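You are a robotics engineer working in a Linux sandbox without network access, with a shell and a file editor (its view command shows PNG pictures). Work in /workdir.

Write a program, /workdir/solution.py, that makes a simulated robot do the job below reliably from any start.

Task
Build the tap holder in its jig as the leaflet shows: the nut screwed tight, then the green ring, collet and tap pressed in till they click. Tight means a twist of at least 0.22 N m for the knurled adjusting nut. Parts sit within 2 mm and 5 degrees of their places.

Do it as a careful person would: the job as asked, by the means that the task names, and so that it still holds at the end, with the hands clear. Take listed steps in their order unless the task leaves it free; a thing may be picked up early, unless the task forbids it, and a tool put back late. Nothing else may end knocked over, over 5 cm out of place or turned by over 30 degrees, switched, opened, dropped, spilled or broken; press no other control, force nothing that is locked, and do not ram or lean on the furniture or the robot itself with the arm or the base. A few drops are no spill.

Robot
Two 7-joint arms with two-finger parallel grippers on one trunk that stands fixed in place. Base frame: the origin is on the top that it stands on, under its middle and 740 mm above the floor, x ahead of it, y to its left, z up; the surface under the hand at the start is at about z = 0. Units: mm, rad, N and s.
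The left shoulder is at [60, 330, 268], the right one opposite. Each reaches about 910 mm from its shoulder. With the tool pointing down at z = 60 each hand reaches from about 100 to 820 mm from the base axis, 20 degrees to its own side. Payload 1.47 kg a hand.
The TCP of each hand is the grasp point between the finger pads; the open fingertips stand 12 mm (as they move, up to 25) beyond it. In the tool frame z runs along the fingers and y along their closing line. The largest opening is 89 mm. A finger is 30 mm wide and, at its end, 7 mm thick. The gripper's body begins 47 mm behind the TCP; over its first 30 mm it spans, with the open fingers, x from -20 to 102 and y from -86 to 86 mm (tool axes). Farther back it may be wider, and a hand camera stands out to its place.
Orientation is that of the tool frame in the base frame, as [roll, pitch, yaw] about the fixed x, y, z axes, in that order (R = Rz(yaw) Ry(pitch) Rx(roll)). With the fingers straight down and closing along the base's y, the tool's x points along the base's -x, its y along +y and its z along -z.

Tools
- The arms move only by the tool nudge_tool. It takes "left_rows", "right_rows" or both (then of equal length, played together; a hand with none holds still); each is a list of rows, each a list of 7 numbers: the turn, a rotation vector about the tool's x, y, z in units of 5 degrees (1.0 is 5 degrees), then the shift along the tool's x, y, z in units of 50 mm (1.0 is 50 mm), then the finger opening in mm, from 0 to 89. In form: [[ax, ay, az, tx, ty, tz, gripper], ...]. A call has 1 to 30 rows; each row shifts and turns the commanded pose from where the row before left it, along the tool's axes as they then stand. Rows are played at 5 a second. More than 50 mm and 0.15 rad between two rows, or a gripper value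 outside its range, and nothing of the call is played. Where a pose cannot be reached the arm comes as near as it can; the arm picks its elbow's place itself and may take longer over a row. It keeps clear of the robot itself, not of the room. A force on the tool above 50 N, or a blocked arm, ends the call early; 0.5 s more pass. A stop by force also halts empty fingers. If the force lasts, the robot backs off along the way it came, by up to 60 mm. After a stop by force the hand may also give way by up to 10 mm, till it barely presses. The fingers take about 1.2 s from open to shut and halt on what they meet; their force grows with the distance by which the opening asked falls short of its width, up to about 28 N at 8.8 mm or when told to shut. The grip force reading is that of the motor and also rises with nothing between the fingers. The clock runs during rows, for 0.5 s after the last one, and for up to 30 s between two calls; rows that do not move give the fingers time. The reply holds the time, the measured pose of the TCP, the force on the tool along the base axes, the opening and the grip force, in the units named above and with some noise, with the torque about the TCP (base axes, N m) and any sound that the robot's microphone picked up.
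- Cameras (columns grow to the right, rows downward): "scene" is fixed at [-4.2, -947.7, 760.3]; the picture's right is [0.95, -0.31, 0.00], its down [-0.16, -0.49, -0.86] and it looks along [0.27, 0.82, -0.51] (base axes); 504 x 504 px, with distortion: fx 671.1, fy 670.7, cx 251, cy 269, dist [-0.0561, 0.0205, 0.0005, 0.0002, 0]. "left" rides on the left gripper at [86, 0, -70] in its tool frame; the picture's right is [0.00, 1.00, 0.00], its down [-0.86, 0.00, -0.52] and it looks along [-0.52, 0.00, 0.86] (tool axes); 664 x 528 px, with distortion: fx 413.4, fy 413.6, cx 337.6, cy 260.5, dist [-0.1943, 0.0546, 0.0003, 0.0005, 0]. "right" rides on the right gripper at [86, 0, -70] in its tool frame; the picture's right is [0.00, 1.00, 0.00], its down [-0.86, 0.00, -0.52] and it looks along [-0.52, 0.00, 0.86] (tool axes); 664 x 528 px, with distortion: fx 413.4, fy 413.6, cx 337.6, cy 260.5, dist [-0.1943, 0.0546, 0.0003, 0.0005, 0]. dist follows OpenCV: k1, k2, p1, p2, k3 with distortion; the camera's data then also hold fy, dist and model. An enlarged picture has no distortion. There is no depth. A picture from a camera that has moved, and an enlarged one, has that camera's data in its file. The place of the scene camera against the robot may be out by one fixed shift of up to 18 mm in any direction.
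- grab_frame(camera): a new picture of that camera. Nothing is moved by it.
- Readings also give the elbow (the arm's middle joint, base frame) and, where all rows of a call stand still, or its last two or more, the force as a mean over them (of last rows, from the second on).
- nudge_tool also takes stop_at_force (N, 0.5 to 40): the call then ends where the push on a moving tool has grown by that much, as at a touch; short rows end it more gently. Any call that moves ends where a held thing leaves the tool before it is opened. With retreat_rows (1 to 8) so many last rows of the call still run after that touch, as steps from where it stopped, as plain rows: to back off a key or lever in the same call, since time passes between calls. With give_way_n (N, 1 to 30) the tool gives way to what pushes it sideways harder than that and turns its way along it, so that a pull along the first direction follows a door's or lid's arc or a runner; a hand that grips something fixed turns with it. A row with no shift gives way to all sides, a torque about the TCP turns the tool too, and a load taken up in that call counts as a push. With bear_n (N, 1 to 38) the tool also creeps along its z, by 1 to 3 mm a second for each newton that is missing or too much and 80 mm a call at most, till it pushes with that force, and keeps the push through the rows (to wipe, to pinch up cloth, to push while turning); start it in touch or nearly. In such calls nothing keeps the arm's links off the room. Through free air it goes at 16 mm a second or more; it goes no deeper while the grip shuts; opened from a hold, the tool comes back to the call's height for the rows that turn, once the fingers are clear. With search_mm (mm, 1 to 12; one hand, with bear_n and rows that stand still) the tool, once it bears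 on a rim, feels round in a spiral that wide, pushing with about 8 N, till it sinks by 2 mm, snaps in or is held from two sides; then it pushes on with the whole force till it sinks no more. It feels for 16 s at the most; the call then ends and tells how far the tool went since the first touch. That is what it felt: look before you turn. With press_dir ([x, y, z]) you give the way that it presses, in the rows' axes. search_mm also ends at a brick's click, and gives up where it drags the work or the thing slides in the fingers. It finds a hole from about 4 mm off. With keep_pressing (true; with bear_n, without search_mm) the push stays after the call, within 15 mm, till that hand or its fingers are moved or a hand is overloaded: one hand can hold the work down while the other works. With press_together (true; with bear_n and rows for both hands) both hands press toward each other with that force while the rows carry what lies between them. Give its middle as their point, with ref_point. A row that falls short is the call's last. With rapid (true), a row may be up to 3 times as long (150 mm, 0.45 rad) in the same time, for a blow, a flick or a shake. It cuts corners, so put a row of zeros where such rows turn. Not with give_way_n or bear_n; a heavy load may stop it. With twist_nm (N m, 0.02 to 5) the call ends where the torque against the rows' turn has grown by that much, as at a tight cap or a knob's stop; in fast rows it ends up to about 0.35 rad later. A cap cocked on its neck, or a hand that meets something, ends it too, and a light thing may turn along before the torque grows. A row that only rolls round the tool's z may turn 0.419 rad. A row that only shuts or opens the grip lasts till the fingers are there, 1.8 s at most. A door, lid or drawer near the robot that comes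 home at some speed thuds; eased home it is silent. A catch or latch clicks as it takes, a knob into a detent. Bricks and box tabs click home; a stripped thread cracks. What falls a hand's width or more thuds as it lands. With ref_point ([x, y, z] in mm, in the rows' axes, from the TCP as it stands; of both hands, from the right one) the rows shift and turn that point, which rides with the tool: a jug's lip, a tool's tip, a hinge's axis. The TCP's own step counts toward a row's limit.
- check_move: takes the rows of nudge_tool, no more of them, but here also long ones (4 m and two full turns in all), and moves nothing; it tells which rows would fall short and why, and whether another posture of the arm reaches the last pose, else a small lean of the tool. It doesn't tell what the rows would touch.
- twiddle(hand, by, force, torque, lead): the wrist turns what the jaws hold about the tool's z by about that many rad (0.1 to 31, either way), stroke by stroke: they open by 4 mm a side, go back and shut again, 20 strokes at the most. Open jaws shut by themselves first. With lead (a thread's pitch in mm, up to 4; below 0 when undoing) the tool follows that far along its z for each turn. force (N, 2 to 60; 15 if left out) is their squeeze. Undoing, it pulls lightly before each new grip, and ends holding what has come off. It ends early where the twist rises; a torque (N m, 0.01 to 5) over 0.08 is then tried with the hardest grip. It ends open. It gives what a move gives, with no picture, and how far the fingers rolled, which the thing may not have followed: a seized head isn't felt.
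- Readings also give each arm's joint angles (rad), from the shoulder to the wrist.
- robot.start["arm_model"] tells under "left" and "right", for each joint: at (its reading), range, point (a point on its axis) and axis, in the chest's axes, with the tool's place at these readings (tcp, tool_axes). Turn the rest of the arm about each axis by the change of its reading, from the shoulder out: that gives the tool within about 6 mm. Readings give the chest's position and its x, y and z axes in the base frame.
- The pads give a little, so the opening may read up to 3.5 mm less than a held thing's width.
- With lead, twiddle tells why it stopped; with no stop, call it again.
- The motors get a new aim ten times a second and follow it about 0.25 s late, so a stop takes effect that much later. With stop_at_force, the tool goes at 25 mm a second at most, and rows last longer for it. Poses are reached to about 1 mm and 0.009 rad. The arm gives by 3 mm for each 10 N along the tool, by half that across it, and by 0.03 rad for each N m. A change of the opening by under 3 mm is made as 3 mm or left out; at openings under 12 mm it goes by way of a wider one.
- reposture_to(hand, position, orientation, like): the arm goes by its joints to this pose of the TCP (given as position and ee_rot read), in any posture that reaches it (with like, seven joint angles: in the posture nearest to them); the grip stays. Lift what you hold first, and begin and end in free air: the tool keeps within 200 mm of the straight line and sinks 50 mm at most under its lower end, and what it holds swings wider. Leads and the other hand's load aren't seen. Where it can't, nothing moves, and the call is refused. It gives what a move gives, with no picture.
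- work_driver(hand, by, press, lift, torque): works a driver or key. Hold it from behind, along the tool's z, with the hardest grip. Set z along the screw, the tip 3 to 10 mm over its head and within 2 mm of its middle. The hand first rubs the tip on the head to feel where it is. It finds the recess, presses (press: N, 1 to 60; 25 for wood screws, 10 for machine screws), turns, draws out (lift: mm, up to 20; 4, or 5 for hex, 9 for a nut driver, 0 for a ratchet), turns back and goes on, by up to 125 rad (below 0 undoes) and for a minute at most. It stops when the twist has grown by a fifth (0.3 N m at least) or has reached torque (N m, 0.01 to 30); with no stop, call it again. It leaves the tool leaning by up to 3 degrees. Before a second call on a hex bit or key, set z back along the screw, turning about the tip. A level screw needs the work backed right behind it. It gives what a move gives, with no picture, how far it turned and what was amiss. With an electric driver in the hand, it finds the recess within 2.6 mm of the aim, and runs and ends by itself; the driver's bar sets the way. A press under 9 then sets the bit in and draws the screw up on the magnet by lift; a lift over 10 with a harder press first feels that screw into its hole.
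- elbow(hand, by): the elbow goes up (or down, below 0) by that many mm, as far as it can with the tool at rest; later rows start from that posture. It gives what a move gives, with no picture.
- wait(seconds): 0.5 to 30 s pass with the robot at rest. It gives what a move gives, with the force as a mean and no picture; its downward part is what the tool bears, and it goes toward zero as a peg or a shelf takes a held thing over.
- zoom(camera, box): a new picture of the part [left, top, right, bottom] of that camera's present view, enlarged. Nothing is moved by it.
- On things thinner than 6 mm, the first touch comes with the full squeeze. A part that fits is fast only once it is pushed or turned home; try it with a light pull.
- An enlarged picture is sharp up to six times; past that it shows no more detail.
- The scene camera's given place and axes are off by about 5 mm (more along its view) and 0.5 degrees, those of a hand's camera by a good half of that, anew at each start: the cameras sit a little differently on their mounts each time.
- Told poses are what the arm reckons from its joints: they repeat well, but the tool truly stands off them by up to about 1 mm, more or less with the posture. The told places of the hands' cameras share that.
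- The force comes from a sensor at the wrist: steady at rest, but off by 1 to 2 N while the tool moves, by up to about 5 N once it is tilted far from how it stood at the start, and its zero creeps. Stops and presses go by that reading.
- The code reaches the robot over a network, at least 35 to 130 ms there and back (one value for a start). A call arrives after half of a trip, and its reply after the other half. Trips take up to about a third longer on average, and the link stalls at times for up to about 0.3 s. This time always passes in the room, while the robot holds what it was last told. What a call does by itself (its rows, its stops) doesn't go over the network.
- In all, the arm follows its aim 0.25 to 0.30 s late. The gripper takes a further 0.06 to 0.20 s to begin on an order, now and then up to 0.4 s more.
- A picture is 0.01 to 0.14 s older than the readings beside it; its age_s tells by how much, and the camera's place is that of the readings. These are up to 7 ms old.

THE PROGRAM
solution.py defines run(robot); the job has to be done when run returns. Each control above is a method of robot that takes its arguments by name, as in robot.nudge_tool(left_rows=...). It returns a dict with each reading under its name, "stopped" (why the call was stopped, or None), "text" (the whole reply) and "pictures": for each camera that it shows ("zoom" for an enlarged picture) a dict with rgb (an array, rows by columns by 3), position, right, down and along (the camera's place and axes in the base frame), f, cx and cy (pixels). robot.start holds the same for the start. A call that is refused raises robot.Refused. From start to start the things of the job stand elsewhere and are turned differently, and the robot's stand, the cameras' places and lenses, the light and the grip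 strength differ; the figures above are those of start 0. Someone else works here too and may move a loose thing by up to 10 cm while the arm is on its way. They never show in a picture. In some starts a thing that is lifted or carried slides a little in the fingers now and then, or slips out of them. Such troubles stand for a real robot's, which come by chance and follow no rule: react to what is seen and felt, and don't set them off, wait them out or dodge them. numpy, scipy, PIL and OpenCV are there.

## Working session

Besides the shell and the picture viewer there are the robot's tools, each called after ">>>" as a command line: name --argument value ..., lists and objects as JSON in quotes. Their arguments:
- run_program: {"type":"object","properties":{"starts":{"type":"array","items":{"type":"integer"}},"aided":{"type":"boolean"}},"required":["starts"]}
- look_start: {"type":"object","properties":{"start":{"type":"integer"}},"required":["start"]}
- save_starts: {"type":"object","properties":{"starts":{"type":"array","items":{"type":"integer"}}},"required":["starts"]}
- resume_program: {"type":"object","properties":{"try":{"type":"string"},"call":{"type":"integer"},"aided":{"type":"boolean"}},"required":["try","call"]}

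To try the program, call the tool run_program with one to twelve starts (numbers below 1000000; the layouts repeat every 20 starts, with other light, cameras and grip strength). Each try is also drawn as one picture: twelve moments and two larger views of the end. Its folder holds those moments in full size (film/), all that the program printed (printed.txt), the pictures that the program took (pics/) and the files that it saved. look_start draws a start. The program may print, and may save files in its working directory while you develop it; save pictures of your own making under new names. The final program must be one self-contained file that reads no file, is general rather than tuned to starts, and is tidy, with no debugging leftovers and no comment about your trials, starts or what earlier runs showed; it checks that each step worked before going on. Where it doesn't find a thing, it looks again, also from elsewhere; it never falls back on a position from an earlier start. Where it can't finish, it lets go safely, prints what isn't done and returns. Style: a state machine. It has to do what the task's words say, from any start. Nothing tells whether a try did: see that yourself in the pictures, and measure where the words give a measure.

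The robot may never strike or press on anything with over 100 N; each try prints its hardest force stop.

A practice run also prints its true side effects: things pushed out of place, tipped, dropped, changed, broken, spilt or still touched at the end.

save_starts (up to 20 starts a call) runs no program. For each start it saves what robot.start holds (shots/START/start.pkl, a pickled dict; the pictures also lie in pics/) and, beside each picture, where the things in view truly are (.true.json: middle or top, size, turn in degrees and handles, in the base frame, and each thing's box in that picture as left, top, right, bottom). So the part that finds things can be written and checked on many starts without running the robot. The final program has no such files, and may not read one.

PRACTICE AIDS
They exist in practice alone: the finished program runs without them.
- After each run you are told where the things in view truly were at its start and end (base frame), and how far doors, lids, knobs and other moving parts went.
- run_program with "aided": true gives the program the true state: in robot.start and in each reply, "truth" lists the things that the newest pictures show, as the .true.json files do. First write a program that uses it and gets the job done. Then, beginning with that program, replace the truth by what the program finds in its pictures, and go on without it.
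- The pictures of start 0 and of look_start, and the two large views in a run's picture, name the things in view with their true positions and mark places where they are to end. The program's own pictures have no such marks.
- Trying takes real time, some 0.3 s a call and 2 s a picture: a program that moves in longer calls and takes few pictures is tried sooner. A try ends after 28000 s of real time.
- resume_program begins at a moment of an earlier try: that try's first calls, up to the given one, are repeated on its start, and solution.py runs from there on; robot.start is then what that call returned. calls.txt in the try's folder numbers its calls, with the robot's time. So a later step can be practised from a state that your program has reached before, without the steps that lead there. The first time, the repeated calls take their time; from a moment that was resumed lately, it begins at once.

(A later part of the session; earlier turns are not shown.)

View /workdir/runs/046_start248/film.png

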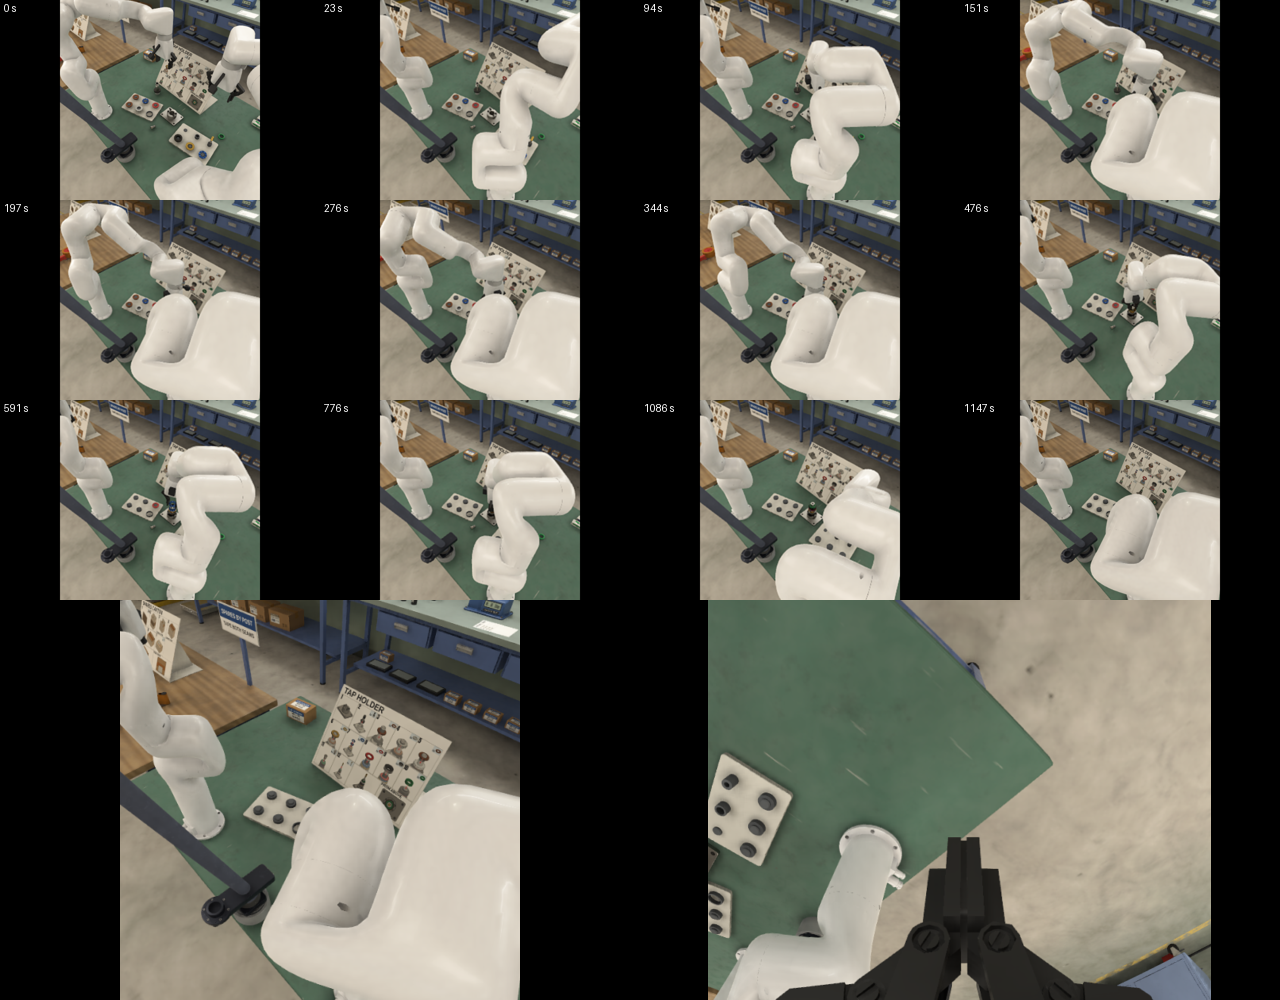

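```bash
cd /workdir; cat dev/lg.sh dev/sm.sh; for r in 167 240 243 245 246 248; do echo $r; grep -c . runs/046_start$r/log.txt; grep '!!' runs/046_start$r/log.txt | tr '\n' ';' | sed 's/  !! the//g; s/ is home//g'; echo; grep twidd runs/046_start$r/log.txt | cut -c1-330; done
```

```text
#!/bin/bash
# lg.sh run 'from' 'to' : compact part of the log
f=$(ls -d /workdir/runs/$1* | head -1)/log.txt
sed -n "/$2/,/$3/p" $f | grep -v "^    look " | sed -e 's/stopped in row \([0-9]*\) ([a-z]* hand): the force.*/STOP\1/' -e "s/{'stop_at_force': \([0-9.]*\)}/f\1/" -e 's/ Tz -\?0\.0[0-4]\?\b//' -e 's/\[ */[/g' -e 's/  */ /g' -e 's/ nudge//' -e 's/ [0-9]*s \([lr]\) / \1 /' -e 's/ q7 -\?[0-9.]*//' | cut -c1-${W:-175} | head -${N:-200}
#!/bin/bash
# sm.sh run 'from' : states, fits and messages only
f=$(ls -d /workdir/runs/$1* | head -1)/log.txt
sed -n "/$2/,\$p" $f | grep -v "^    #\|^    look\|^      fit\|^        \|find_furn\|take_stock\|OFF" | sed -e 's/\[ */[/g' -e 's/  */ /g' -e 's/ real .*//' -e 's/ clock [0-9]*//' | cut -c1-${W:-140} | head -${N:-60}
167
761
 holder body (-0.4 mm); friction disc (-0.4 mm); drive ring (-0.5 mm); friction disc (-0.7 mm); pressure plate (-0.3 mm); wave spring (-0.9 mm); wave spring (-0.4 mm); slip washer (-0.8 mm); adjusting nut (-0.6 mm); green ring (-0.0 mm); collet (-0.3 mm); tap (-0.3 mm); tap holder is built;
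    #467 805s r twidd n0 [349.9   0.3 116.7] r[  0.5   0.1 165.6] w64.8 F [-1.1  0.6  0.1] Tz 0.02 q7 1.1 {'by': 14, 'lead': 1.5, 'torque': 0.33}  fingers rolled: 13.998 | strokes: 6
    #468 866s r twidd n0 [349.5   0.5 114.2] r[   0.5   -0.2 -143.3] w64.8 F [-0.7  0.4  0.3] Tz 0.01 q7 0.3 {'by': 14, 'lead': 1.5, 'torque': 0.33} the twist at the wrist rose to the torque asked for fingers rolled: 11.414 | strokes: 7
240
804
 holder body (-0.2 mm); friction disc (+0.1 mm); drive ring (-0.2 mm); friction disc (-0.1 mm); pressure plate (-0.5 mm); wave spring (-0.2 mm); wave spring (-0.3 mm); slip washer (-0.1 mm); adjusting nut (-0.8 mm); green ring (+0.1 mm); collet (-0.4 mm); tap (-0.6 mm); tap holder is built;
    #466 810s r twidd n0 [349.8  99.3 117.8] r[ -0.9  -0.2 129.8] w65.1 F [0.4 0.4 0.3] Tz -0.01 q7 1.9 {'by': 14, 'lead': 1.5, 'torque': 0.33}  fingers rolled: 13.998 | strokes: 6
    #467 871s r twidd n0 [349.8  98.6 114.6] r[   0.5    0.7 -105.2] w65.7 F [-0.1  0.4  0.5] Tz -0.01 q7 -0.2 {'by': 14, 'lead': 1.5, 'torque': 0.33} the twist at the wrist rose to the torque asked for fingers rolled: 11.222 | strokes: 6
243
728
 holder body (-0.2 mm); friction disc (-0.3 mm); drive ring (-0.6 mm); friction disc (-0.4 mm); pressure plate (-0.3 mm); wave spring (-0.6 mm); wave spring (-0.4 mm); slip washer (-0.4 mm); adjusting nut (-0.5 mm); green ring (-0.1 mm); collet (+0.1 mm); tap (-0.2 mm); tap holder is built;
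    #435 764s r twidd n0 [349.7  49.9 117.3] r[ -0.2   0.  130. ] w64.8 F [ 0.2 -0.6  0.3] Tz -0.02 q7 1.8 {'by': 14, 'lead': 1.5, 'torque': 0.33}  fingers rolled: 13.998 | strokes: 6
    #436 824s r twidd n0 [349.8  49.1 114.2] r[   0.3    0.7 -106. ] w64.8 F [-0.2 -0.3  0.6] Tz -0.02 q7 -0.3 {'by': 14, 'lead': 1.5, 'torque': 0.33} the twist at the wrist rose to the torque asked for fingers rolled: 11.205 | strokes: 6
245
771
 holder body (-0.1 mm); friction disc (-0.0 mm); drive ring (-0.3 mm); friction disc (-0.2 mm); pressure plate (-0.4 mm); wave spring (-0.0 mm); wave spring (-0.3 mm); slip washer (-0.3 mm); adjusting nut (-0.5 mm); green ring didn't go in; green ring (-0.2 mm); collet (+0.0 mm); tap (-0.3 mm); tap holder is built;
    #435 780s r twidd n0 [349.6   0.4 116.8] r[  0.   -0.1 165.8] w64.8 F [-0.1  0.5 -0.2] Tz 0.02 q7 1.1 {'by': 14, 'lead': 1.5, 'torque': 0.33}  fingers rolled: 13.998 | strokes: 6
    #436 841s r twidd n0 [350.3   0.2 113.9] r[  -0.8   -0.4 -130.9] w64.8 F [-0.2  1.  -0.3] Tz 0.01 q7 0.0 {'by': 14, 'lead': 1.5, 'torque': 0.33} the twist at the wrist rose to the torque asked for fingers rolled: 11.048 | strokes: 7
246
760
 holder body (+0.2 mm); friction disc (+0.1 mm); drive ring (+0.2 mm); friction disc (+0.1 mm); pressure plate (+0.1 mm); wave spring (-0.0 mm); wave spring (+0.2 mm); slip washer (+0.3 mm); adjusting nut (-0.1 mm); green ring (+0.4 mm); collet (+0.6 mm); tap (+0.4 mm); tap holder is built;
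    #431 754s r twidd n0 [350.3  -0.3 117.2] r[ -0.   -0.4 150.1] w64.8 F [ 0.3 -0.3  0. ] Tz 0.0 q7 1.4 {'by': 14, 'lead': 1.5, 'torque': 0.33}  fingers rolled: 13.998 | strokes: 6
    #432 815s r twidd n0 [350.9   0.3 115.2] r[ -0.8   0.2 -88.5] w65.1 F [ 0.  -0.4 -0.2] Tz 0.0 q7 -0.7 {'by': 14, 'lead': 1.5, 'torque': 0.33} the twist at the wrist rose to the torque asked for fingers rolled: 11.1 | strokes: 6
248
787
 holder body (+0.0 mm); friction disc (-0.2 mm); drive ring (-0.3 mm); friction disc (-0.3 mm); pressure plate (-0.3 mm); wave spring (-0.3 mm); wave spring (-0.1 mm); slip washer (-0.5 mm); adjusting nut (-0.3 mm); green ring didn't go in; green ring (+0.5 mm); collet (-0.1 mm); tap didn't go in; tap (+0.2 mm); tap holder is built;
    #437 776s r twidd n0 [349.4  -0.1 116. ] r[  0.6   0.3 119.9] w64.5 F [ 0.3  1.3 -1.1] Tz -0.02 q7 1.9 {'by': 14, 'lead': 1.5, 'torque': 0.33}  fingers rolled: 13.998 | strokes: 6
    #438 835s r twidd n0 [349.3   0.1 113.8] r[   0.3   -1.5 -117.5] w64.8 F [ 0.5  1.3 -0.9] Tz -0.01 q7 -0.2 {'by': 14, 'lead': 1.5, 'torque': 0.33} the twist at the wrist rose to the torque asked for fingers rolled: 11.03 | strokes: 6
```

>>> run_program --starts '[249,250,251,253,255,256]'

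```text
start 249: the program ran to its end; ended at 1074 s after 616 calls; force stops 0; side effects: none; picture: runs/047_start249/film.png
truly, at the start (base frame, mm): holder body middle [479.0, 278.0, 48.0], turned -81.0 degrees; friction disc middle [330.0, 194.0, 22.0], turned -77.0 degrees; drive ring middle [273.0, 103.0, 25.0], turned -77.0 degrees; friction disc middle [256.0, 177.0, 22.0], turned -77.0 degrees; pressure plate middle [229.0, -316.0, 23.0], turned -95.0 degrees; wave spring middle [347.0, 120.0, 23.0], turned -77.0 degrees; wave spring middle [222.0, -392.0, 23.0], turned -95.0 degrees; slip washer middle [365.0, 46.0, 22.0], turned -77.0 degrees; knurled adjusting nut middle [235.0, -241.0, 26.0], turned -95.0 degrees; size ring middle [218.0, -153.0, 5.0], turned -131.0 degrees; tap collet middle [437.0, -416.0, 11.0], turned 178.0 degrees; machine tap middle [298.0, -399.0, 53.0], turned -95.0 degrees; leaflet middle [573.0, 12.0, 133.0], turned -92.0 degrees; fittings board middle [266.0, -320.0, 16.0], turned -95.0 degrees; ring board middle [310.0, 112.0, 13.0], turned -77.0 degrees
truly, at the end (base frame, mm): holder body middle [350.0, -100.0, 63.0], turned -89.0 degrees; friction disc middle [350.0, -100.0, 68.0], turned -48.0 degrees; drive ring middle [350.0, -100.0, 61.0], turned -48.0 degrees; friction disc middle [350.0, -101.0, 55.0], turned -48.0 degrees; pressure plate middle [350.0, -100.0, 72.0], turned -66.0 degrees; wave spring middle [350.0, -100.0, 77.0], turned -105.0 degrees; wave spring middle [350.0, -101.0, 82.0], turned -65.0 degrees; slip washer middle [350.0, -101.0, 86.0], turned -49.0 degrees; knurled adjusting nut middle [350.0, -100.0, 94.0], turned -81.0 degrees; size ring middle [350.0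, -100.0, 106.0], turned -159.0 degrees; tap collet middle [350.0, -100.0, 109.0], turned -32.0 degrees; machine tap middle [350.0, -100.0, 140.0], turned -68.0 degrees
the tap holder is built

start 250: the program ran to its end; ended at 1100 s after 649 calls; force stops 0; side effects: none; picture: runs/047_start250/film.png
truly, at the start (base frame, mm): holder body middle [371.0, 359.0, 48.0], turned -82.0 degrees; friction disc middle [301.0, 257.0, 22.0], turned -99.0 degrees; drive ring middle [214.0, 194.0, 25.0], turned -99.0 degrees; friction disc middle [226.0, 269.0, 22.0], turned -99.0 degrees; pressure plate middle [274.0, -219.0, 23.0], turned -102.0 degrees; wave spring middle [289.0, 182.0, 23.0], turned -99.0 degrees; wave spring middle [259.0, -293.0, 23.0], turned -102.0 degrees; slip washer middle [277.0, 107.0, 22.0], turned -99.0 degrees; knurled adjusting nut middle [289.0, -144.0, 26.0], turned -102.0 degrees; size ring middle [228.0, -58.0, 5.0], turned -42.0 degrees; tap collet middle [233.0, -163.0, 11.0], turned -109.0 degrees; machine tap middle [333.0, -308.0, 53.0], turned -102.0 degrees; leaflet middle [609.0, 174.0, 133.0], turned -97.0 degrees; ring board middle [252.0, 188.0, 13.0], turned -99.0 degrees; fittings board middle [311.0, -226.0, 16.0], turned -102.0 degrees
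truly, at the end (base frame, mm): holder body middle [350.0, 0.0, 63.0], turned -89.0 degrees; friction disc middle [350.0, 0.0, 55.0], turned -126.0 degrees; drive ring middle [350.0, 0.0, 61.0], turned -126.0 degrees; pressure plate middle [350.0, 1.0, 72.0], turned -73.0 degrees; wave spring middle [350.0, 0.0, 77.0], turned -126.0 degrees; slip washer middle [351.0, 0.0, 86.0], turned -71.0 degrees; knurled adjusting nut middle [350.0, 0.0, 94.0], turned -170.0 degrees; size ring middle [350.0, 0.0, 106.0], turned -14.0 degrees; tap collet middle [350.0, 0.0, 109.0], turned -46.0 degrees; machine tap middle [350.0, 0.0, 140.0], turned -73.0 degrees
the tap holder is built

start 251: the program ran to its end; ended at 1095 s after 624 calls; force stops 0; side effects: none; picture: runs/047_start251/film.png
truly, at the start (base frame, mm): holder body middle [366.0, 76.0, 48.0], turned -14.0 degrees; friction disc middle [400.0, 321.0, 22.0], turned -98.0 degrees; drive ring middle [314.0, 256.0, 25.0], turned -98.0 degrees; friction disc middle [324.0, 331.0, 22.0], turned -98.0 degrees; pressure plate middle [194.0, -188.0, 23.0], turned -69.0 degrees; wave spring middle [389.0, 245.0, 23.0], turned -98.0 degrees; wave spring middle [221.0, -259.0, 23.0], turned -69.0 degrees; slip washer middle [379.0, 170.0, 22.0], turned -98.0 degrees; knurled adjusting nut middle [167.0, -117.0, 26.0], turned -69.0 degrees; size ring middle [461.0, -112.0, 5.0], turned 70.0 degrees; tap collet middle [455.0, -53.0, 11.0], turned -105.0 degrees; machine tap middle [292.0, -233.0, 53.0], turned -69.0 degrees; fittings board middle [229.0, -175.0, 16.0], turned -69.0 degrees; ring board middle [352.0, 251.0, 13.0], turned -98.0 degrees; leaflet middle [648.0, 65.0, 133.0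], turned -81.0 degrees; tap box middle [670.0, -420.0, 11.0], turned -86.0 degrees
truly, at the end (base frame, mm): holder body middle [350.0, 0.0, 63.0], turned -89.0 degrees; friction disc middle [350.0, -1.0, 55.0], turned -125.0 degrees; drive ring middle [350.0, -1.0, 61.0], turned -125.0 degrees; friction disc middle [350.0, -1.0, 68.0], turned -125.0 degrees; pressure plate middle [351.0, 0.0, 72.0], turned -98.0 degrees; wave spring middle [350.0, 0.0, 77.0], turned -70.0 degrees; wave spring middle [350.0, 0.0, 82.0], turned -41.0 degrees; slip washer middle [350.0, -1.0, 86.0], turned -126.0 degrees; knurled adjusting nut middle [350.0, 0.0, 94.0], turned 71.0 degrees; size ring middle [350.0, 0.0, 106.0], turned 97.0 degrees; tap collet middle [350.0, 0.0, 109.0], turned -38.0 degrees; machine tap middle [350.0, 0.0, 140.0], turned -41.0 degrees
the tap holder is built

start 253: the program ran to its end; ended at 1148 s after 665 calls; force stops 0; side effects: none; picture: runs/047_start253/film.png
truly, at the start (base frame, mm): holder body middle [151.0, 111.0, 48.0], turned 1.0 degrees; friction disc middle [419.0, 219.0, 22.0], turned -96.0 degrees; drive ring middle [336.0, 151.0, 25.0], turned -96.0 degrees; friction disc middle [343.0, 227.0, 22.0], turned -96.0 degrees; pressure plate middle [207.0, -209.0, 23.0], turned -63.0 degrees; wave spring middle [411.0, 144.0, 23.0], turned -96.0 degrees; wave spring middle [241.0, -277.0, 23.0], turned -63.0 degrees; slip washer middle [404.0, 68.0, 22.0], turned -96.0 degrees; knurled adjusting nut middle [172.0, -141.0, 26.0], turned -63.0 degrees; size ring middle [219.0, -75.0, 15.0], turned -37.0 degrees; tap collet middle [206.0, -369.0, 11.0], turned -153.0 degrees; machine tap middle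 [309.0, -242.0, 53.0], turned -63.0 degrees; ring board middle [373.0, 147.0, 13.0], turned -96.0 degrees; leaflet middle [585.0, -55.0, 133.0], turned -93.0 degrees; fittings board middle [240.0, -192.0, 16.0], turned -63.0 degrees
truly, at the end (base frame, mm): holder body middle [350.0, -50.0, 63.0], turned -89.0 degrees; friction disc middle [350.0, -50.0, 68.0], turned -67.0 degrees; drive ring middle [350.0, -51.0, 61.0], turned -123.0 degrees; friction disc middle [351.0, -51.0, 55.0], turned -67.0 degrees; pressure plate middle [350.0, -51.0, 72.0], turned -37.0 degrees; wave spring middle [350.0, -50.0, 77.0], turned -68.0 degrees; wave spring middle [350.0, -50.0, 82.0], turned -75.0 degrees; slip washer middle [350.0, -51.0, 86.0], turned -67.0 degrees; knurled adjusting nut middle [350.0, -50.0, 94.0], turned -78.0 degrees; size ring middle [350.0, -50.0, 106.0], turned -64.0 degrees; tap collet middle [350.0, -50.0, 109.0], turned -32.0 degrees; machine tap middle [350.0, -50.0, 140.0], turned -41.0 degrees
insert: the part left the fingers
the wave spring seems to have moved
the tap holder is built

start 255: the program ran to its end; ended at 1215 s after 736 calls; force stops 0; side effects: none; picture: runs/047_start255/film.png
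truly, at the start (base frame, mm): holder body middle [216.0, 149.0, 48.0], turned -48.0 degrees; friction disc middle [387.0, 322.0, 22.0], turned -78.0 degrees; drive ring middle [328.0, 232.0, 25.0], turned -78.0 degrees; friction disc middle [312.0, 306.0, 22.0], turned -78.0 degrees; pressure plate middle [235.0, -246.0, 23.0], turned -66.0 degrees; wave spring middle [402.0, 248.0, 23.0], turned -78.0 degrees; wave spring middle [266.0, -316.0, 23.0], turned -66.0 degrees; slip washer middle [418.0, 173.0, 22.0], turned -78.0 degrees; knurled adjusting nut middle [204.0, -177.0, 26.0], turned -66.0 degrees; size ring middle [470.0, -283.0, 5.0], turned -75.0 degrees; tap collet middle [284.0, -79.0, 10.0], turned -108.0 degrees; machine tap middle [336.0, -285.0, 53.0], turned -66.0 degrees; leaflet middle [627.0, 139.0, 133.0], turned -91.0 degrees; ring board middle [365.0, 240.0, 13.0], turned -78.0 degrees; fittings board middle [270.0, -231.0, 16.0], turned -66.0 degrees
truly, at the end (base frame, mm): holder body middle [350.0, 0.0, 63.0], turned -90.0 degrees; friction disc middle [350.0, -1.0, 68.0], turned -51.0 degrees; drive ring middle [350.0, -1.0, 61.0], turned -53.0 degrees; friction disc middle [350.0, 0.0, 55.0], turned -106.0 degrees; pressure plate middle [350.0, -1.0, 72.0], turned -39.0 degrees; wave spring middle [350.0, -1.0, 77.0], turned -104.0 degrees; wave spring middle [350.0, -1.0, 82.0], turned -39.0 degrees; slip washer middle [350.0, -1.0, 86.0], turned -51.0 degrees; knurled adjusting nut middle [350.0, 0.0, 94.0], turned -57.0 degrees; size ring middle [350.0, 0.0, 106.0], turned -123.0 degrees; tap collet middle [350.0, 0.0, 109.0], turned -175.0 degrees; machine tap middle [350.0, 0.0, 140.0], turned -37.0 degrees
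grasp: the part left the fingers
insert: the part left the fingers
the green ring isn't where it seemed to be
the green ring didn't go in
the tap holder is built

start 256: the program ran to its end; ended at 1082 s after 648 calls; force stops 0; side effects: none; picture: runs/047_start256/film.png
truly, at the start (base frame, mm): holder body middle [247.0, 388.0, 48.0], turned 75.0 degrees; friction disc middle [340.0, 274.0, 22.0], turned -82.0 degrees; drive ring middle [275.0, 189.0, 25.0], turned -82.0 degrees; friction disc middle [265.0, 264.0, 22.0], turned -82.0 degrees; pressure plate middle [184.0, -177.0, 23.0], turned -95.0 degrees; wave spring middle [351.0, 199.0, 23.0], turned -82.0 degrees; wave spring middle [178.0, -253.0, 23.0], turned -95.0 degrees; slip washer middle [361.0, 124.0, 22.0], turned -82.0 degrees; knurled adjusting nut middle [190.0, -102.0, 26.0], turned -95.0 degrees; size ring middle [244.0, -312.0, 10.0], turned -151.0 degrees; tap collet middle [456.0, -15.0, 11.0], turned 149.0 degrees; machine tap middle [254.0, -259.0, 53.0], turned -95.0 degrees; ring board middle [313.0, 194.0, 13.0], turned -82.0 degrees; fittings board middle [222.0, -180.0, 16.0], turned -95.0 degrees; leaflet middle [639.0, 90.0, 133.0], turned -92.0 degrees
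truly, at the end (base frame, mm): holder body middle [350.0, 0.0, 63.0], turned 91.0 degrees; friction disc middle [351.0, 0.0, 55.0], turned -109.0 degrees; drive ring middle [350.0, 0.0, 61.0], turned -54.0 degrees; friction disc middle [351.0, 0.0, 68.0], turned -109.0 degrees; pressure plate middle [350.0, 1.0, 72.0], turned -68.0 degrees; wave spring middle [350.0, 0.0, 77.0], turned -109.0 degrees; wave spring middle [350.0, 0.0, 82.0], turned -65.0 degrees; slip washer middle [350.0, 1.0, 86.0], turned -110.0 degrees; knurled adjusting nut middle [350.0, 0.0, 94.0], turned -82.0 degrees; size ring middle [350.0, 0.0, 106.0], turned -177.0 degrees; tap collet middle [350.0, 0.0, 109.0], turned 77.0 degrees; machine tap middle [350.0, 0.0, 140.0], turned -73.0 degrees
the tap holder is built
```

>>> run_program --starts '[252,254,257,258,259,264]'

```text
start 252: the program ran to its end; ended at 1197 s after 698 calls; force stops 0; side effects: none; picture: runs/048_start252/film.png
truly, at the start (base frame, mm): holder body middle [234.0, -136.0, 48.0], turned -149.0 degrees; friction disc middle [232.0, 185.0, 22.0], turned -78.0 degrees; drive ring middle [173.0, 96.0, 25.0], turned -78.0 degrees; friction disc middle [158.0, 170.0, 22.0], turned -78.0 degrees; pressure plate middle [440.0, -330.0, 23.0], turned -91.0 degrees; wave spring middle [247.0, 111.0, 23.0], turned -78.0 degrees; wave spring middle [438.0, -406.0, 23.0], turned -91.0 degrees; slip washer middle [263.0, 37.0, 22.0], turned -78.0 degrees; knurled adjusting nut middle [441.0, -254.0, 26.0], turned -91.0 degrees; size ring middle [338.0, -234.0, 5.0], turned -132.0 degrees; tap collet middle [350.0, -151.0, 20.0], turned -91.0 degrees; machine tap middle [514.0, -407.0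, 53.0], turned -91.0 degrees; leaflet middle [567.0, 67.0, 133.0], turned -106.0 degrees; fittings board middle [478.0, -330.0, 16.0], turned -91.0 degrees; tap box middle [670.0, -520.0, 11.0], turned -86.0 degrees; ring board middle [210.0, 103.0, 13.0], turned -78.0 degrees
truly, at the end (base frame, mm): holder body middle [350.0, -100.0, 63.0], turned -89.0 degrees; friction disc middle [350.0, -100.0, 55.0], turned -80.0 degrees; drive ring middle [350.0, -100.0, 61.0], turned -106.0 degrees; pressure plate middle [350.0, -101.0, 72.0], turned -118.0 degrees; wave spring middle [351.0, -101.0, 77.0], turned -105.0 degrees; wave spring middle [350.0, -100.0, 82.0], turned -63.0 degrees; slip washer middle [350.0, -101.0, 86.0], turned -51.0 degrees; knurled adjusting nut middle [350.0, -100.0, 94.0], turned -81.0 degrees; size ring middle [350.0, -100.0, 106.0], turned -162.0 degrees; tap collet middle [386.0, -229.0, 15.0], turned 40.0 degrees; machine tap middle [514.0, -407.0, 53.0], turned -91.0 degrees
grasp: the part left the fingers
the green ring seems to have moved
the green ring isn't where it seemed to be
set_down: the part left the fingers
the collet isn't where it seemed to be
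set_down: no place to put the part down
set_down: no place to put the part down
set_down: no place to put the part down
set_down: no place to put the part down
set_down: no place to put the part down
set_down: no place to put the part down
set_down: no place to put the part down
set_down: no place to put the part down
set_down: no place to put the part down
set_down: no place to put the part down
set_down: no place to put the part down
set_down: no place to put the part down
set_down: no place to put the part down
set_down: no place to put the part down
set_down: no place to put the part down
set_down: no place to put the part down
set_down: no place to put the part down
set_down: no place to put the part down
set_down: no place to put the part down
set_down: no place to put the part down
set_down: no place to put the part down
set_down: no place to put the part down
set_down: no place to put the part down
set_down: no place to put the part down
set_down: no place to put the part down
not fitted: collet, tap

start 254: the program ran to its end; ended at 1213 s after 702 calls; force stops 0; side effects: none; picture: runs/048_start254/film.png
truly, at the start (base frame, mm): holder body middle [204.0, 376.0, 48.0], turned 49.0 degrees; friction disc middle [328.0, 226.0, 22.0], turned -111.0 degrees; drive ring middle [229.0, 183.0, 25.0], turned -111.0 degrees; friction disc middle [257.0, 254.0, 22.0], turned -111.0 degrees; pressure plate middle [231.0, -211.0, 23.0], turned -111.0 degrees; wave spring middle [300.0, 155.0, 23.0], turned -111.0 degrees; wave spring middle [204.0, -282.0, 23.0], turned -111.0 degrees; slip washer middle [272.0, 85.0, 22.0], turned -111.0 degrees; knurled adjusting nut middle [257.0, -140.0, 26.0], turned -111.0 degrees; size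 ring middle [370.0, -149.0, 13.0], turned 55.0 degrees; tap collet middle [329.0, -320.0, 11.0], turned -149.0 degrees; machine tap middle [275.0, -309.0, 53.0], turned -111.0 degrees; ring board middle [265.0, 169.0, 13.0], turned -111.0 degrees; fittings board middle [266.0, -225.0, 16.0], turned -111.0 degrees; leaflet middle [633.0, 16.0, 133.0], turned -87.0 degrees
truly, at the end (base frame, mm): holder body middle [350.0, 0.0, 63.0], turned -90.0 degrees; friction disc middle [350.0, -1.0, 55.0], turned -140.0 degrees; drive ring middle [350.0, -1.0, 61.0], turned -140.0 degrees; friction disc middle [350.0, 0.0, 68.0], turned -170.0 degrees; pressure plate middle [350.0, -1.0, 72.0], turned -83.0 degrees; wave spring middle [350.0, 0.0, 77.0], turned -139.0 degrees; wave spring middle [350.0, 0.0, 82.0], turned -83.0 degrees; slip washer middle [350.0, 0.0, 86.0], turned -84.0 degrees; knurled adjusting nut middle [350.0, 0.0, 94.0], turned 174.0 degrees; size ring middle [350.0, 0.0, 106.0], turned 77.0 degrees; tap collet middle [350.0, 0.0, 109.0], turned 88.0 degrees; machine tap middle [350.0, 0.0, 140.0], turned -113.0 degrees
the fingers missed the collet
the collet isn't where it seemed to be
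the tap holder is built

start 257: the program ran to its end; ended at 1146 s after 685 calls; force stops 0; side effects: none; picture: runs/048_start257/film.png
truly, at the start (base frame, mm): holder body middle [121.0, 189.0, 48.0], turned -66.0 degrees; friction disc middle [377.0, 302.0, 22.0], turned -77.0 degrees; drive ring middle [320.0, 210.0, 25.0], turned -77.0 degrees; friction disc middle [303.0, 284.0, 22.0], turned -77.0 degrees; pressure plate middle [389.0, -251.0, 23.0], turned -94.0 degrees; wave spring middle [394.0, 228.0, 23.0], turned -77.0 degrees; wave spring middle [384.0, -327.0, 23.0], turned -94.0 degrees; slip washer middle [412.0, 154.0, 22.0], turned -77.0 degrees; knurled adjusting nut middle [394.0, -175.0, 26.0], turned -94.0 degrees; size ring middle [392.0, -47.0, 15.0], turned 58.0 degrees; tap collet middle [453.0, -18.0, 11.0], turned 131.0 degrees; machine tap middle [460.0, -332.0, 53.0], turned -94.0 degrees; leaflet middle [630.0, 139.0, 133.0], turned -88.0 degrees; ring board middle [357.0, 219.0, 13.0], turned -77.0 degrees; fittings board middle [427.0, -254.0, 16.0], turned -94.0 degrees
truly, at the end (base frame, mm): holder body middle [350.0, 1.0, 63.0], turned -89.0 degrees; friction disc middle [351.0, 1.0, 68.0], turned -104.0 degrees; drive ring middle [350.0, 0.0, 61.0], turned -50.0 degrees; friction disc middle [351.0, 0.0, 55.0], turned -49.0 degrees; pressure plate middle [350.0, 1.0, 72.0], turned -65.0 degrees; wave spring middle [350.0, 0.0, 77.0], turned -105.0 degrees; slip washer middle [351.0, 0.0, 86.0], turned -79.0 degrees; knurled adjusting nut middle [350.0, 1.0, 94.0], turned -139.0 degrees; size ring middle [350.0, 1.0, 106.0], turned 90.0 degrees; tap collet middle [350.0, 1.0, 109.0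], turned 58.0 degrees; machine tap middle [350.0, 1.0, 140.0], turned -47.0 degrees
the fingers missed the holder body
the holder body isn't where it seemed to be
grasp: the part left the fingers
the tap holder is built

start 258: the program ran to its end; ended at 795 s after 471 calls; force stops 0; side effects: none; picture: runs/048_start258/film.png
truly, at the start (base frame, mm): holder body middle [236.0, -39.0, 48.0], turned 10.0 degrees; friction disc middle [322.0, 326.0, 22.0], turned -76.0 degrees; drive ring middle [266.0, 234.0, 25.0], turned -76.0 degrees; friction disc middle [248.0, 308.0, 22.0], turned -76.0 degrees; pressure plate middle [238.0, -216.0, 23.0], turned -82.0 degrees; wave spring middle [340.0, 252.0, 23.0], turned -76.0 degrees; wave spring middle [248.0, -291.0, 23.0], turned -82.0 degrees; slip washer middle [358.0, 178.0, 22.0], turned -76.0 degrees; knurled adjusting nut middle [228.0, -140.0, 26.0], turned -82.0 degrees; size ring middle [363.0, -265.0, 13.0], turned -169.0 degrees; tap collet middle [324.0, -338.0, 11.0], turned 28.0 degrees; machine tap middle [324.0, -281.0, 53.0], turned -82.0 degrees; leaflet middle [628.0, 111.0, 133.0], turned -95.0 degrees; fittings board middle [276.0, -210.0, 16.0], turned -82.0 degrees; ring board middle [303.0, 243.0, 13.0], turned -76.0 degrees
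truly, at the end (base frame, mm): holder body middle [350.0, 0.0, 63.0], turned -90.0 degrees; friction disc middle [350.0, 0.0, 68.0], turned -104.0 degrees; drive ring middle [350.0, 0.0, 62.0], turned -53.0 degrees; friction disc middle [350.0, 0.0, 55.0], turned -108.0 degrees; pressure plate middle [351.0, 1.0, 73.0], turned -55.0 degrees; wave spring middle [350.0, 1.0, 78.0], turned -49.0 degrees; wave spring middle [350.0, 1.0, 83.0], turned -54.0 degrees; slip washer middle [183.0, -315.0, 2.0], turned 75.0 degrees; knurled adjusting nut middle [228.0, -140.0, 26.0], turned -82.0 degrees; size ring middle [363.0, -265.0, 13.0], turned -169.0 degrees; tap collet middle [324.0, -338.0, 11.0], turned 28.0 degrees; machine tap middle [324.0, -281.0, 53.0], turned -82.0 degrees; fittings board middle [276.0, -210.0, 16.0], turned -82.0 degrees
insert: the part left the fingers
the slip washer stands -4.3 mm from home
the slip washer isn't where it seemed to be
find: no way to park the arm
find: no way to park the arm
find: no way to park the arm
find: no way to park the arm
find: no way to park the arm
find: no way to park the arm
find: no way to park the arm
find: no way to park the arm
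find: no way to park the arm
find: no way to park the arm
not fitted: slip washer, adjusting nut, green ring, collet, tap
finish: no way to park the arm

start 259: the program ran to its end; ended at 1190 s after 692 calls; force stops 0; side effects: none; picture: runs/048_start259/film.png
truly, at the start (base frame, mm): holder body middle [142.0, 171.0, 48.0], turned 67.0 degrees; friction disc middle [324.0, 395.0, 22.0], turned -78.0 degrees; drive ring middle [266.0, 304.0, 25.0], turned -78.0 degrees; friction disc middle [250.0, 378.0, 22.0], turned -78.0 degrees; pressure plate middle [255.0, -188.0, 23.0], turned -86.0 degrees; wave spring middle [340.0, 320.0, 23.0], turned -78.0 degrees; wave spring middle [261.0, -263.0, 23.0], turned -86.0 degrees; slip washer middle [357.0, 246.0, 22.0], turned -78.0 degrees; knurled adjusting nut middle [249.0, -112.0, 26.0], turned -86.0 degrees; size ring middle [390.0, -12.0, 5.0], turned -147.0 degrees; tap collet middle [175.0, -37.0, 11.0], turned 146.0 degrees; machine tap middle [336.0, -258.0, 53.0], turned -86.0 degrees; leaflet middle [548.0, 205.0, 133.0], turned -86.0 degrees; ring board middle [303.0, 312.0, 13.0], turned -78.0 degrees; fittings board middle [293.0, -185.0, 16.0], turned -86.0 degrees; screw carton middle [630.0, 610.0, 30.0], turned -82.0 degrees
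truly, at the end (base frame, mm): holder body middle [300.0, 50.0, 63.0], turned 91.0 degrees; friction disc middle [300.0, 50.0, 68.0], turned -49.0 degrees; drive ring middle [300.0, 49.0, 61.0], turned -105.0 degrees; friction disc middle [301.0, 50.0, 55.0], turned -105.0 degrees; pressure plate middle [300.0, 50.0, 72.0], turned -57.0 degrees; wave spring middle [300.0, 50.0, 77.0], turned -105.0 degrees; wave spring middle [300.0, 50.0, 82.0], turned -57.0 degrees; slip washer middle [300.0, 50.0, 86.0], turned -50.0 degrees; knurled adjusting nut middle [300.0, 50.0, 94.0], turned -132.0 degrees; size ring middle [300.0, 50.0, 106.0], turned -119.0 degrees; tap collet middle [300.0, 50.0, 109.0], turned -80.0 degrees; machine tap middle [300.0, 50.0, 140.0], turned -58.0 degrees
the collet seems to have moved
the collet isn't where it seemed to be
the tap holder is built

start 264: the program ran to its end; ended at 1251 s after 722 calls; force stops 0; side effects: none; picture: runs/048_start264/film.png
truly, at the start (base frame, mm): holder body middle [202.0, 169.0, 48.0], turned -51.0 degrees; friction disc middle [423.0, 257.0, 22.0], turned -88.0 degrees; drive ring middle [350.0, 179.0, 25.0], turned -88.0 degrees; friction disc middle [347.0, 254.0, 22.0], turned -88.0 degrees; pressure plate middle [302.0, -215.0, 23.0], turned -90.0 degrees; wave spring middle [426.0, 181.0, 23.0], turned -88.0 degrees; wave spring middle [302.0, -291.0, 23.0], turned -90.0 degrees; slip washer middle [429.0, 105.0, 22.0], turned -88.0 degrees; knurled adjusting nut middle [302.0, -139.0, 26.0], turned -90.0 degrees; size ring middle [486.0, -238.0, 5.0], turned 75.0 degrees; tap collet middle [233.0, -242.0, 11.0], turned -27.0 degrees; machine tap middle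 [378.0, -291.0, 53.0], turned -90.0 degrees; leaflet middle [610.0, 63.0, 133.0], turned -84.0 degrees; ring board middle [388.0, 180.0, 13.0], turned -88.0 degrees; fittings board middle [340.0, -215.0, 16.0], turned -90.0 degrees; tap box middle [670.0, -420.0, 11.0], turned -86.0 degrees
truly, at the end (base frame, mm): holder body middle [350.0, 0.0, 63.0], turned -89.0 degrees; friction disc middle [350.0, 0.0, 68.0], turned -117.0 degrees; drive ring middle [351.0, 0.0, 61.0], turned -115.0 degrees; friction disc middle [350.0, 0.0, 55.0], turned -59.0 degrees; pressure plate middle [350.0, 0.0, 72.0], turned -117.0 degrees; wave spring middle [350.0, 0.0, 77.0], turned -59.0 degrees; slip washer middle [350.0, 0.0, 86.0], turned -60.0 degrees; knurled adjusting nut middle [350.0, 0.0, 94.0], turned -133.0 degrees; size ring middle [350.0, 0.0, 106.0], turned 102.0 degrees; tap collet middle [350.0, 0.0, 109.0], turned -79.0 degrees; machine tap middle [350.0, 0.0, 140.0], turned -62.0 degrees
grasp: the part left the fingers
the collet isn't where it seemed to be
the tap holder is built
```

```bash
cd /workdir; grep -n "^==\|!!" runs/048_start252/log.txt | sed -n '/collet/,$p' | head -22 | cut -c1-90; n=$(grep -n "no place to put" runs/048_start252/log.txt | head -1 | cut -d: -f1); sed -n "$((n-32)),$((n+22))p" runs/048_start252/log.txt | cut -c1-260 | sed -e 's/  */ /g'
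```

```text
645:== FIND collet call 551 clock 1004 tries 1 real 1573 cpu 182
657:== GRASP collet call 562 clock 1015 tries 1 real 1586 cpu 186
670:== SET_DOWN collet call 574 clock 1060 tries 1 real 1661 cpu 229
674:  !! set_down: the part left the fingers
675:== RECOVER collet call 577 clock 1063 tries 2 real 1667 cpu 230
678:== FIND collet call 580 clock 1067 tries 3 real 1670 cpu 230
690:  !! the collet isn't where it seemed to be
698:== FIND collet call 596 clock 1084 tries 4 real 1693 cpu 239
708:== GRASP collet call 605 clock 1100 tries 4 real 1707 cpu 242
721:== SET_DOWN collet call 617 clock 1120 tries 4 real 1725 cpu 245
725:  !! set_down: no place to put the part down
726:== RECOVER collet call 618 clock 1120 tries 5 real 1727 cpu 246
728:== SET_DOWN collet call 620 clock 1123 tries 5 real 1731 cpu 246
732:  !! set_down: no place to put the part down
733:== RECOVER collet call 621 clock 1123 tries 6 real 1732 cpu 247
735:== SET_DOWN collet call 623 clock 1126 tries 6 real 1736 cpu 247
739:  !! set_down: no place to put the part down
740:== RECOVER collet call 624 clock 1126 tries 7 real 1737 cpu 248
742:== SET_DOWN collet call 626 clock 1129 tries 7 real 1740 cpu 248
746:  !! set_down: no place to put the part down
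747:== RECOVER collet call 627 clock 1129 tries 8 real 1741 cpu 249
749:== SET_DOWN collet call 629 clock 1131 tries 8 real 1744 cpu 249
 look 72 right
 #595 1084s r repos n0 [ 350. -466.9 279.9] r[ 0. 0. 119.8] w88.9 F [0.4 0. 1. ] Tz 0.0 q7 0.6 
 look 73 right
 spot collet collet [ 386.6 -228.4 13.9] ax[-0. -0. -1.] (0.60 0.73) t6.9
 take_stock collet [ 386.6 -228.4 13.9] ax[-0. -0. -1.] (0.60 0.73) t7.0
== FIND collet call 596 clock 1084 tries 4 real 1693 cpu 239
 #597 1094s r repos n0 [ 405.6 -195. 199.5] r[ 0.2 0.1 -120.1] w88.9 F [-0.1 0. 0.6] Tz 0.0 q7 -0.7 
 #599 1095s r nudge n2 [ 405.6 -195.1 149.3] r[ 0.2 0.1 -120.2] w88.9 F [-0.3 0.3 0.4] Tz 0.0 q7 -0.7 
 look 74 right
 #601 1097s r nudge n2 [ 405.5 -195.6 199.9] r[ 0. 0.1 -120.2] w88.9 F [-0.3 -0.1 0.4] Tz -0.01 q7 -0.7 
 #602 1099s r repos n0 [ 353.4 -209.4 200.1] r[ 0.2 -0.1 -30. ] w88.9 F [-0.2 0.2 0.4] Tz 0.0 q7 -2.2 
 #604 1100s r nudge n2 [ 353.4 -209.3 149.1] r[ 0.2 0. -30.1] w88.9 F [-0.4 0. 0.1] Tz 0.0 q7 -2.2 
 look 75 right
 fit collet [ 386.6 -228.2 14.7] ax[ 0. 0.01 -1. ] (0.68 0.66) moved [0.02 0. 0.03]
 make_out collet [ 386.6 -228.2 14.7] ax[ 0. 0.01 -1. ] (0.68 0.66) t1.9
== GRASP collet call 605 clock 1100 tries 4 real 1707 cpu 242
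 grasp [ 391.8 -228.7 31.2] r[ 0.6 34.8 -3.2] lean 145 hold [3.2 0. 4.7] open 38 w 22 cost 20.3 t2.9
 #606 1107s r nudge n1 [ 353.6 -209.5 149.5] r[ 0.2 -0.1 -30.1] w38.4 F [0. 0.1 0.3] Tz 0.0 q7 -2.2 
 #607 1108s r nudge n2 [ 353.6 -209.7 200.5] r[ 0.3 -0.1 -30.1] w38.4 F [0. 0.2 0.6] Tz -0.01 q7 -2.2 
 #608 1110s r repos n0 [ 428.8 -231.9 200. ] r[ 0.5 34.7 -3.3] w38.4 F [-0.5 0. 0.2] Tz -0.02 q7 -2.9 
 #610 1112s r nudge n3 [ 427.9 -231.5 83.5] r[ 0.5 34.9 -3.2] w38.4 F [-0.6 0. 0.6] Tz -0.02 q7 -2.8 
 look 76 right
 fit collet [ 387. -228.3 15.8] ax[ 0.01 -0. -1. ] (0.77 0.92) moved [ 0.37 -0.06 1.1 ]
 #613 1113s r nudge n3 [ 409.9 -229.6 58.9] r[ 0.5 34.7 -3.3] w38.4 F [-0.4 -0.2 0.7] Tz -0.02 q7 -2.8 
 #614 1115s r nudge n7 [ 395.3 -228.9 36.4] r[ 0.5 34.7 -3.3] w38.4 F [-0.4 -0.2 0.7] Tz -0.03 q7 -2.8 {'stop_at_force': 6.0} 
 #615 1117s r nudge n4 [ 391.8 -229. 31.7] r[ 0.5 34.7 -3.2] w38.4 F [-0.4 0.1 0.6] Tz 0.0 q7 -2.8 {'stop_at_force': 4.0} 
 #616 1118s r nudge n1 [ 391.9 -229. 31.8] r[ 0.5 34.7 -3.2] w22.4 F [-0.2 0. 0.9] Tz -0.01 q7 -2.8 
 #617 1120s r nudge n4 [ 392.2 -228.7 87.6] r[ 0.5 34.7 -3.3] w22.4 F [-0.4 0. 0.3] Tz -0.02 q7 -2.9 
== SET_DOWN collet call 617 clock 1120 tries 4 real 1725 cpu 245
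 look 77 right
 hold [3.24 0.44 4.68] [-0.57 -0. 0.82] was [3.27 0. 4.05] [-0.57 0. 0.82] [0.81 0.69 0.31 0.38 0.29 0.82 0.37 0.51 0.34 0.32]
 carry False t0.1
 !! set_down: no place to put the part down
== RECOVER collet call 618 clock 1120 tries 5 real 1727 cpu 246
 #620 1123s r nudge n6 [ 391.8 -228.2 147.1] r[ 0.5 34.7 -3.3] w22.4 F [-0.2 -0.1 0.3] Tz -0.02 q7 -2.9 
== SET_DOWN collet call 620 clock 1123 tries 5 real 1731 cpu 246
 look 78 right
 hold [3.3 0.35 4.25] [-0.57 -0.01 0.82] was [3.24 0.44 4.68] [-0.57 -0. 0.82] [0.8 0.69 0.34 0.36 0.41 0.8 0.52 0.45 0.38 0.39]
 carry False t0.1
 !! set_down: no place to put the part down
== RECOVER collet call 621 clock 1123 tries 6 real 1732 cpu 247
 #623 1126s r nudge n6 [ 391.8 -228.2 207.1] r[ 0.5 34.7 -3.3] w22.4 F [-0.2 -0.1 0.1] Tz -0.03 q7 -2.9 
== SET_DOWN collet call 623 clock 1126 tries 6 real 1736 cpu 247
 look 79 right
 hold [3.37 0.56 4.41] [-0.57 -0.01 0.82] was [3.3 0.35 4.25] [-0.57 -0.01 0.82] [0.78 0.65 0.34 0.33 0.35 0.73 0.47 0.34 0.29 0.41]
 carry False t0.1
 !! set_down: no place to put the part down
== RECOVER collet call 624 clock 1126 tries 7 real 1737 cpu 248
 #626 1129s r nudge n3 [ 392. -228.3 230. ] r[ 0.5 34.7 -3.3] w22.4 F [-0.5 -0.1 0.4] Tz -0.03 q7 -2.9 
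== SET_DOWN collet call 626 clock 1129 tries 7 real 1740 cpu 248
 look 80 right
 hold [3.47 0.33 4.26] [-0.57 -0.01 0.82] was [3.37 0.56 4.41] [-0.57 -0.01 0.82] [0.77 0.65 0.35 0.32 0.33 0.7 0.38 0.64 0.33 0.37]
 carry False t0.1
 !! set_down: no place to put the part down
== RECOVER collet call 627 clock 1129 tries 8 real 1741 cpu 249
```

```bash
cd /workdir; n=$(grep -n "no way to park" runs/048_start258/log.txt | head -1 | cut -d: -f1); sed -n "$((n-50)),$((n+14))p" runs/048_start258/log.txt | cut -c1-260 | sed -e 's/  */ /g'
```

```text
 look 60 left
 #423 732s l repos n0 [361.5 100.8 421.4] r[ 0.1 36.8 0.2] w88.8 F [ 1.4 0.3 -1.4] Tz 0.01 q7 -2.5 
 look 61 left
 #425 735s l repos n0 [367.2 99.7 476.3] r[-0.2 -8. -0. ] w88.8 F [ 0.1 -0.4 0.4] Tz 0.0 q7 -2.5 
 look 62 left
 find_furniture 
 size791 [ 0. 0. 350.] ax[0. 0. 1.] (0.00 0.00) yaw 0.0
 size420 [627.9 111. 133.3] ax[0. 0. 1.] (0.81 0.76) yaw -95.5
 size120 [349.7 0.1 23. ] ax[0. 0. 1.] (0.00 0.00) yaw -0.2
 size230 [303.4 242.2 12.5] ax[0. 0. 1.] (0.78 0.94) yaw -76.7
 size230 [ 275.6 -210.6 15.8] ax[0. 0. 1.] (0.72 0.97) yaw -82.1 t2.2
== TAKE_STOCK slip washer call 426 clock 735 tries 6 real 1061 cpu 177
 spot slip washer slip washer [ 182.7 -314.9 1. ] ax[ 0.02 -0.02 1. ] (0.82 0.85) t8.1
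 take_stock tap [ 323.6 -281.6 52.4] ax[0.01 0.01 1. ] (0.60 0.72); collet [ 323.2 -338.6 10.5] ax[-0.87 -0.45 0.19] (0.59 0.67) t8.2
== FIND slip washer call 426 clock 735 tries 7 real 1069 cpu 186
 #427 748s l repos n0 [150. 680.1 399.7] r[ 0.2 -0.1 180. ] w88.8 F [0.6 0. 0. ] Tz 0.0 q7 -1.2 
 #428 750s r repos n0 [ 247.4 -314.8 199.9] r[ 0.2 -12.1 180. ] w88.8 F [ 0.2 0. -0.7] Tz 0.01 q7 0.0 
 #430 752s r nudge n2 [ 247.4 -314.5 125.9] r[ 0.2 -12.2 180. ] w88.8 F [ 0.7 -0.1 -0.2] Tz 0.0 q7 0.0 
 look 63 right
 #432 753s r nudge n2 [ 247.4 -314.9 199.9] r[ 0.1 -12. 180. ] w88.8 F [ 0.4 0. -0.4] Tz 0.0 q7 0.0 
 #433 755s r repos n0 [ 215. -371.1 199.7] r[ 0.1 -12.2 119.9] w88.8 F [ 0.7 -0.1 -0.8] Tz 0.02 q7 0.0 
 #435 756s r nudge n2 [ 215. -371.2 125.7] r[ 0.1 -12.2 120.1] w88.8 F [ 0.4 -0.3 0.2] Tz 0.0 q7 -0.0 
 look 64 right
 fit slip washer [ 182.6 -314.7 1.6] ax[-0. -0. 1.] (0.86 0.89) moved [-0. 0.01 -0.01]
 make_out slip washer [ 182.6 -314.7 1.6] ax[-0. -0. 1.] (0.86 0.89) t1.3
== GRASP slip washer call 436 clock 756 tries 7 real 1087 cpu 188
 grasp None t0.5
== DRAG slip washer call 436 clock 756 tries 7 real 1087 cpu 188
 #437 761s r nudge n1 [ 215. -371.3 125.7] r[ 0. -12.1 120.1] w0.0 F [ 0.6 -0.2 -0.1] Tz 0.02 q7 -0.0 
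 carry False t0.0
== FIND slip washer call 437 clock 761 tries 8 real 1090 cpu 188
 #438 762s r nudge n2 [ 215.1 -372. 199.9] r[ 0. -11.9 120. ] w0.0 F [ 0.3 -0.1 -0.5] Tz 0.01 q7 -0.0 
 #439 764s r repos n0 [ 151.2 -680. 399.9] r[ -0.2 0. 135.1] w0.0 F [ 0.5 0. -0.3] Tz -0.01 q7 -0.4 
 #440 769s l repos n0 [ 216. -296.5 199.7] r[ -0.1 0.1 -150. ] w88.8 F [0.5 0. 0.3] Tz 0.01 q7 1.9 
 check: left hand would fall short: row 1 (row 1: the arm would meet the other arm; short by 55.0 mm and 0.0 rad; no clear posture reaches the last pose from here; it does with t
 #442 770s l repos n0 [ 238.9 -281.9 199.7] r[ 0. -12. -150.1] w88.8 F [ 1.2 -0.4 -0.4] Tz -0.03 q7 1.7 
 #444 772s l nudge n2 [ 239.6 -282.3 126.4] r[ -0.1 -12. -150.1] w88.8 F [ 1.1 -0.4 -0.7] Tz -0.02 q7 1.7 
 look 65 left
 #446 773s l nudge n2 [ 239.4 -281.5 199.6] r[ -0.1 -11.9 -150. ] w88.8 F [ 0.9 -0.7 -1.2] Tz -0.03 q7 1.7 
 #447 775s l repos n0 [ 215.7 -334. 199.7] r[ -0.3 0.1 149.8] w88.8 F [ 0.5 -0.3 0. ] Tz 0.01 q7 0.8 
 #449 776s l nudge n2 [ 216.2 -334.1 137.1] r[ -0.2 0.1 150. ] w88.8 F [ 0.8 -0.6 0.4] Tz 0.0 q7 0.9 
 look 66 left
 fit slip washer [ 182.1 -314.4 1.1] ax[0. 0. 1.] (0.87 0.89) moved [0.01 0. 0. ]
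 make_out slip washer [ 182.1 -314.4 1.1] ax[0. 0. 1.] (0.87 0.89) t1.2
== GRASP slip washer call 450 clock 776 tries 8 real 1107 cpu 190
 grasp None t0.6
== DRAG slip washer call 450 clock 776 tries 8 real 1107 cpu 191
 #451 781s l nudge n1 [ 216. -333.9 136.8] r[ -0.2 0.1 149.9] w0.0 F [ 0.7 -0.4 0.3] Tz 0.01 q7 0.9 
 carry False t0.0
== FIND slip washer call 451 clock 781 tries 9 real 1111 cpu 191
 !! find: no way to park the arm
== RECOVER slip washer call 451 clock 781 tries 10 real 1111 cpu 191
 #453 783s l nudge n6 [ 216.4 -334.3 196.7] r[ -0.2 0.1 150. ] w0.0 F [ 0.5 -0.5 -0.1] Tz 0.0 q7 0.9 
== FIND slip washer call 453 clock 783 tries 11 real 1113 cpu 191
 !! find: no way to park the arm
== RECOVER slip washer call 453 clock 783 tries 12 real 1113 cpu 192
 #455 785s l nudge n4 [ 215.7 -333.9 230.4] r[ -0.2 0.1 149.9] w0.0 F [ 0.7 -0.5 0.1] Tz 0.0 q7 0.9 
== FIND slip washer call 455 clock 785 tries 13 real 1114 cpu 192
 !! find: no way to park the arm
== RECOVER slip washer call 455 clock 785 tries 14 real 1115 cpu 192
 #457 786s l nudge n1 [ 215.6 -333.9 230.5] r[ -0.2 0.1 149.9] w0.0 F [ 0.5 -0.4 0.1] Tz 0.0 q7 0.9 
== FIND slip washer call 457 clock 786 tries 15 real 1116 cpu 192
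 !! find: no way to park the arm
== RECOVER slip washer call 457 clock 786 tries 16 real 1116 cpu 192
 #459 787s l nudge n1 [ 215.6 -333.9 230.5] r[ -0.2 0.1 149.9] w0.0 F [ 0.5 -0.3 0.2] Tz 0.0 q7 0.9 
```

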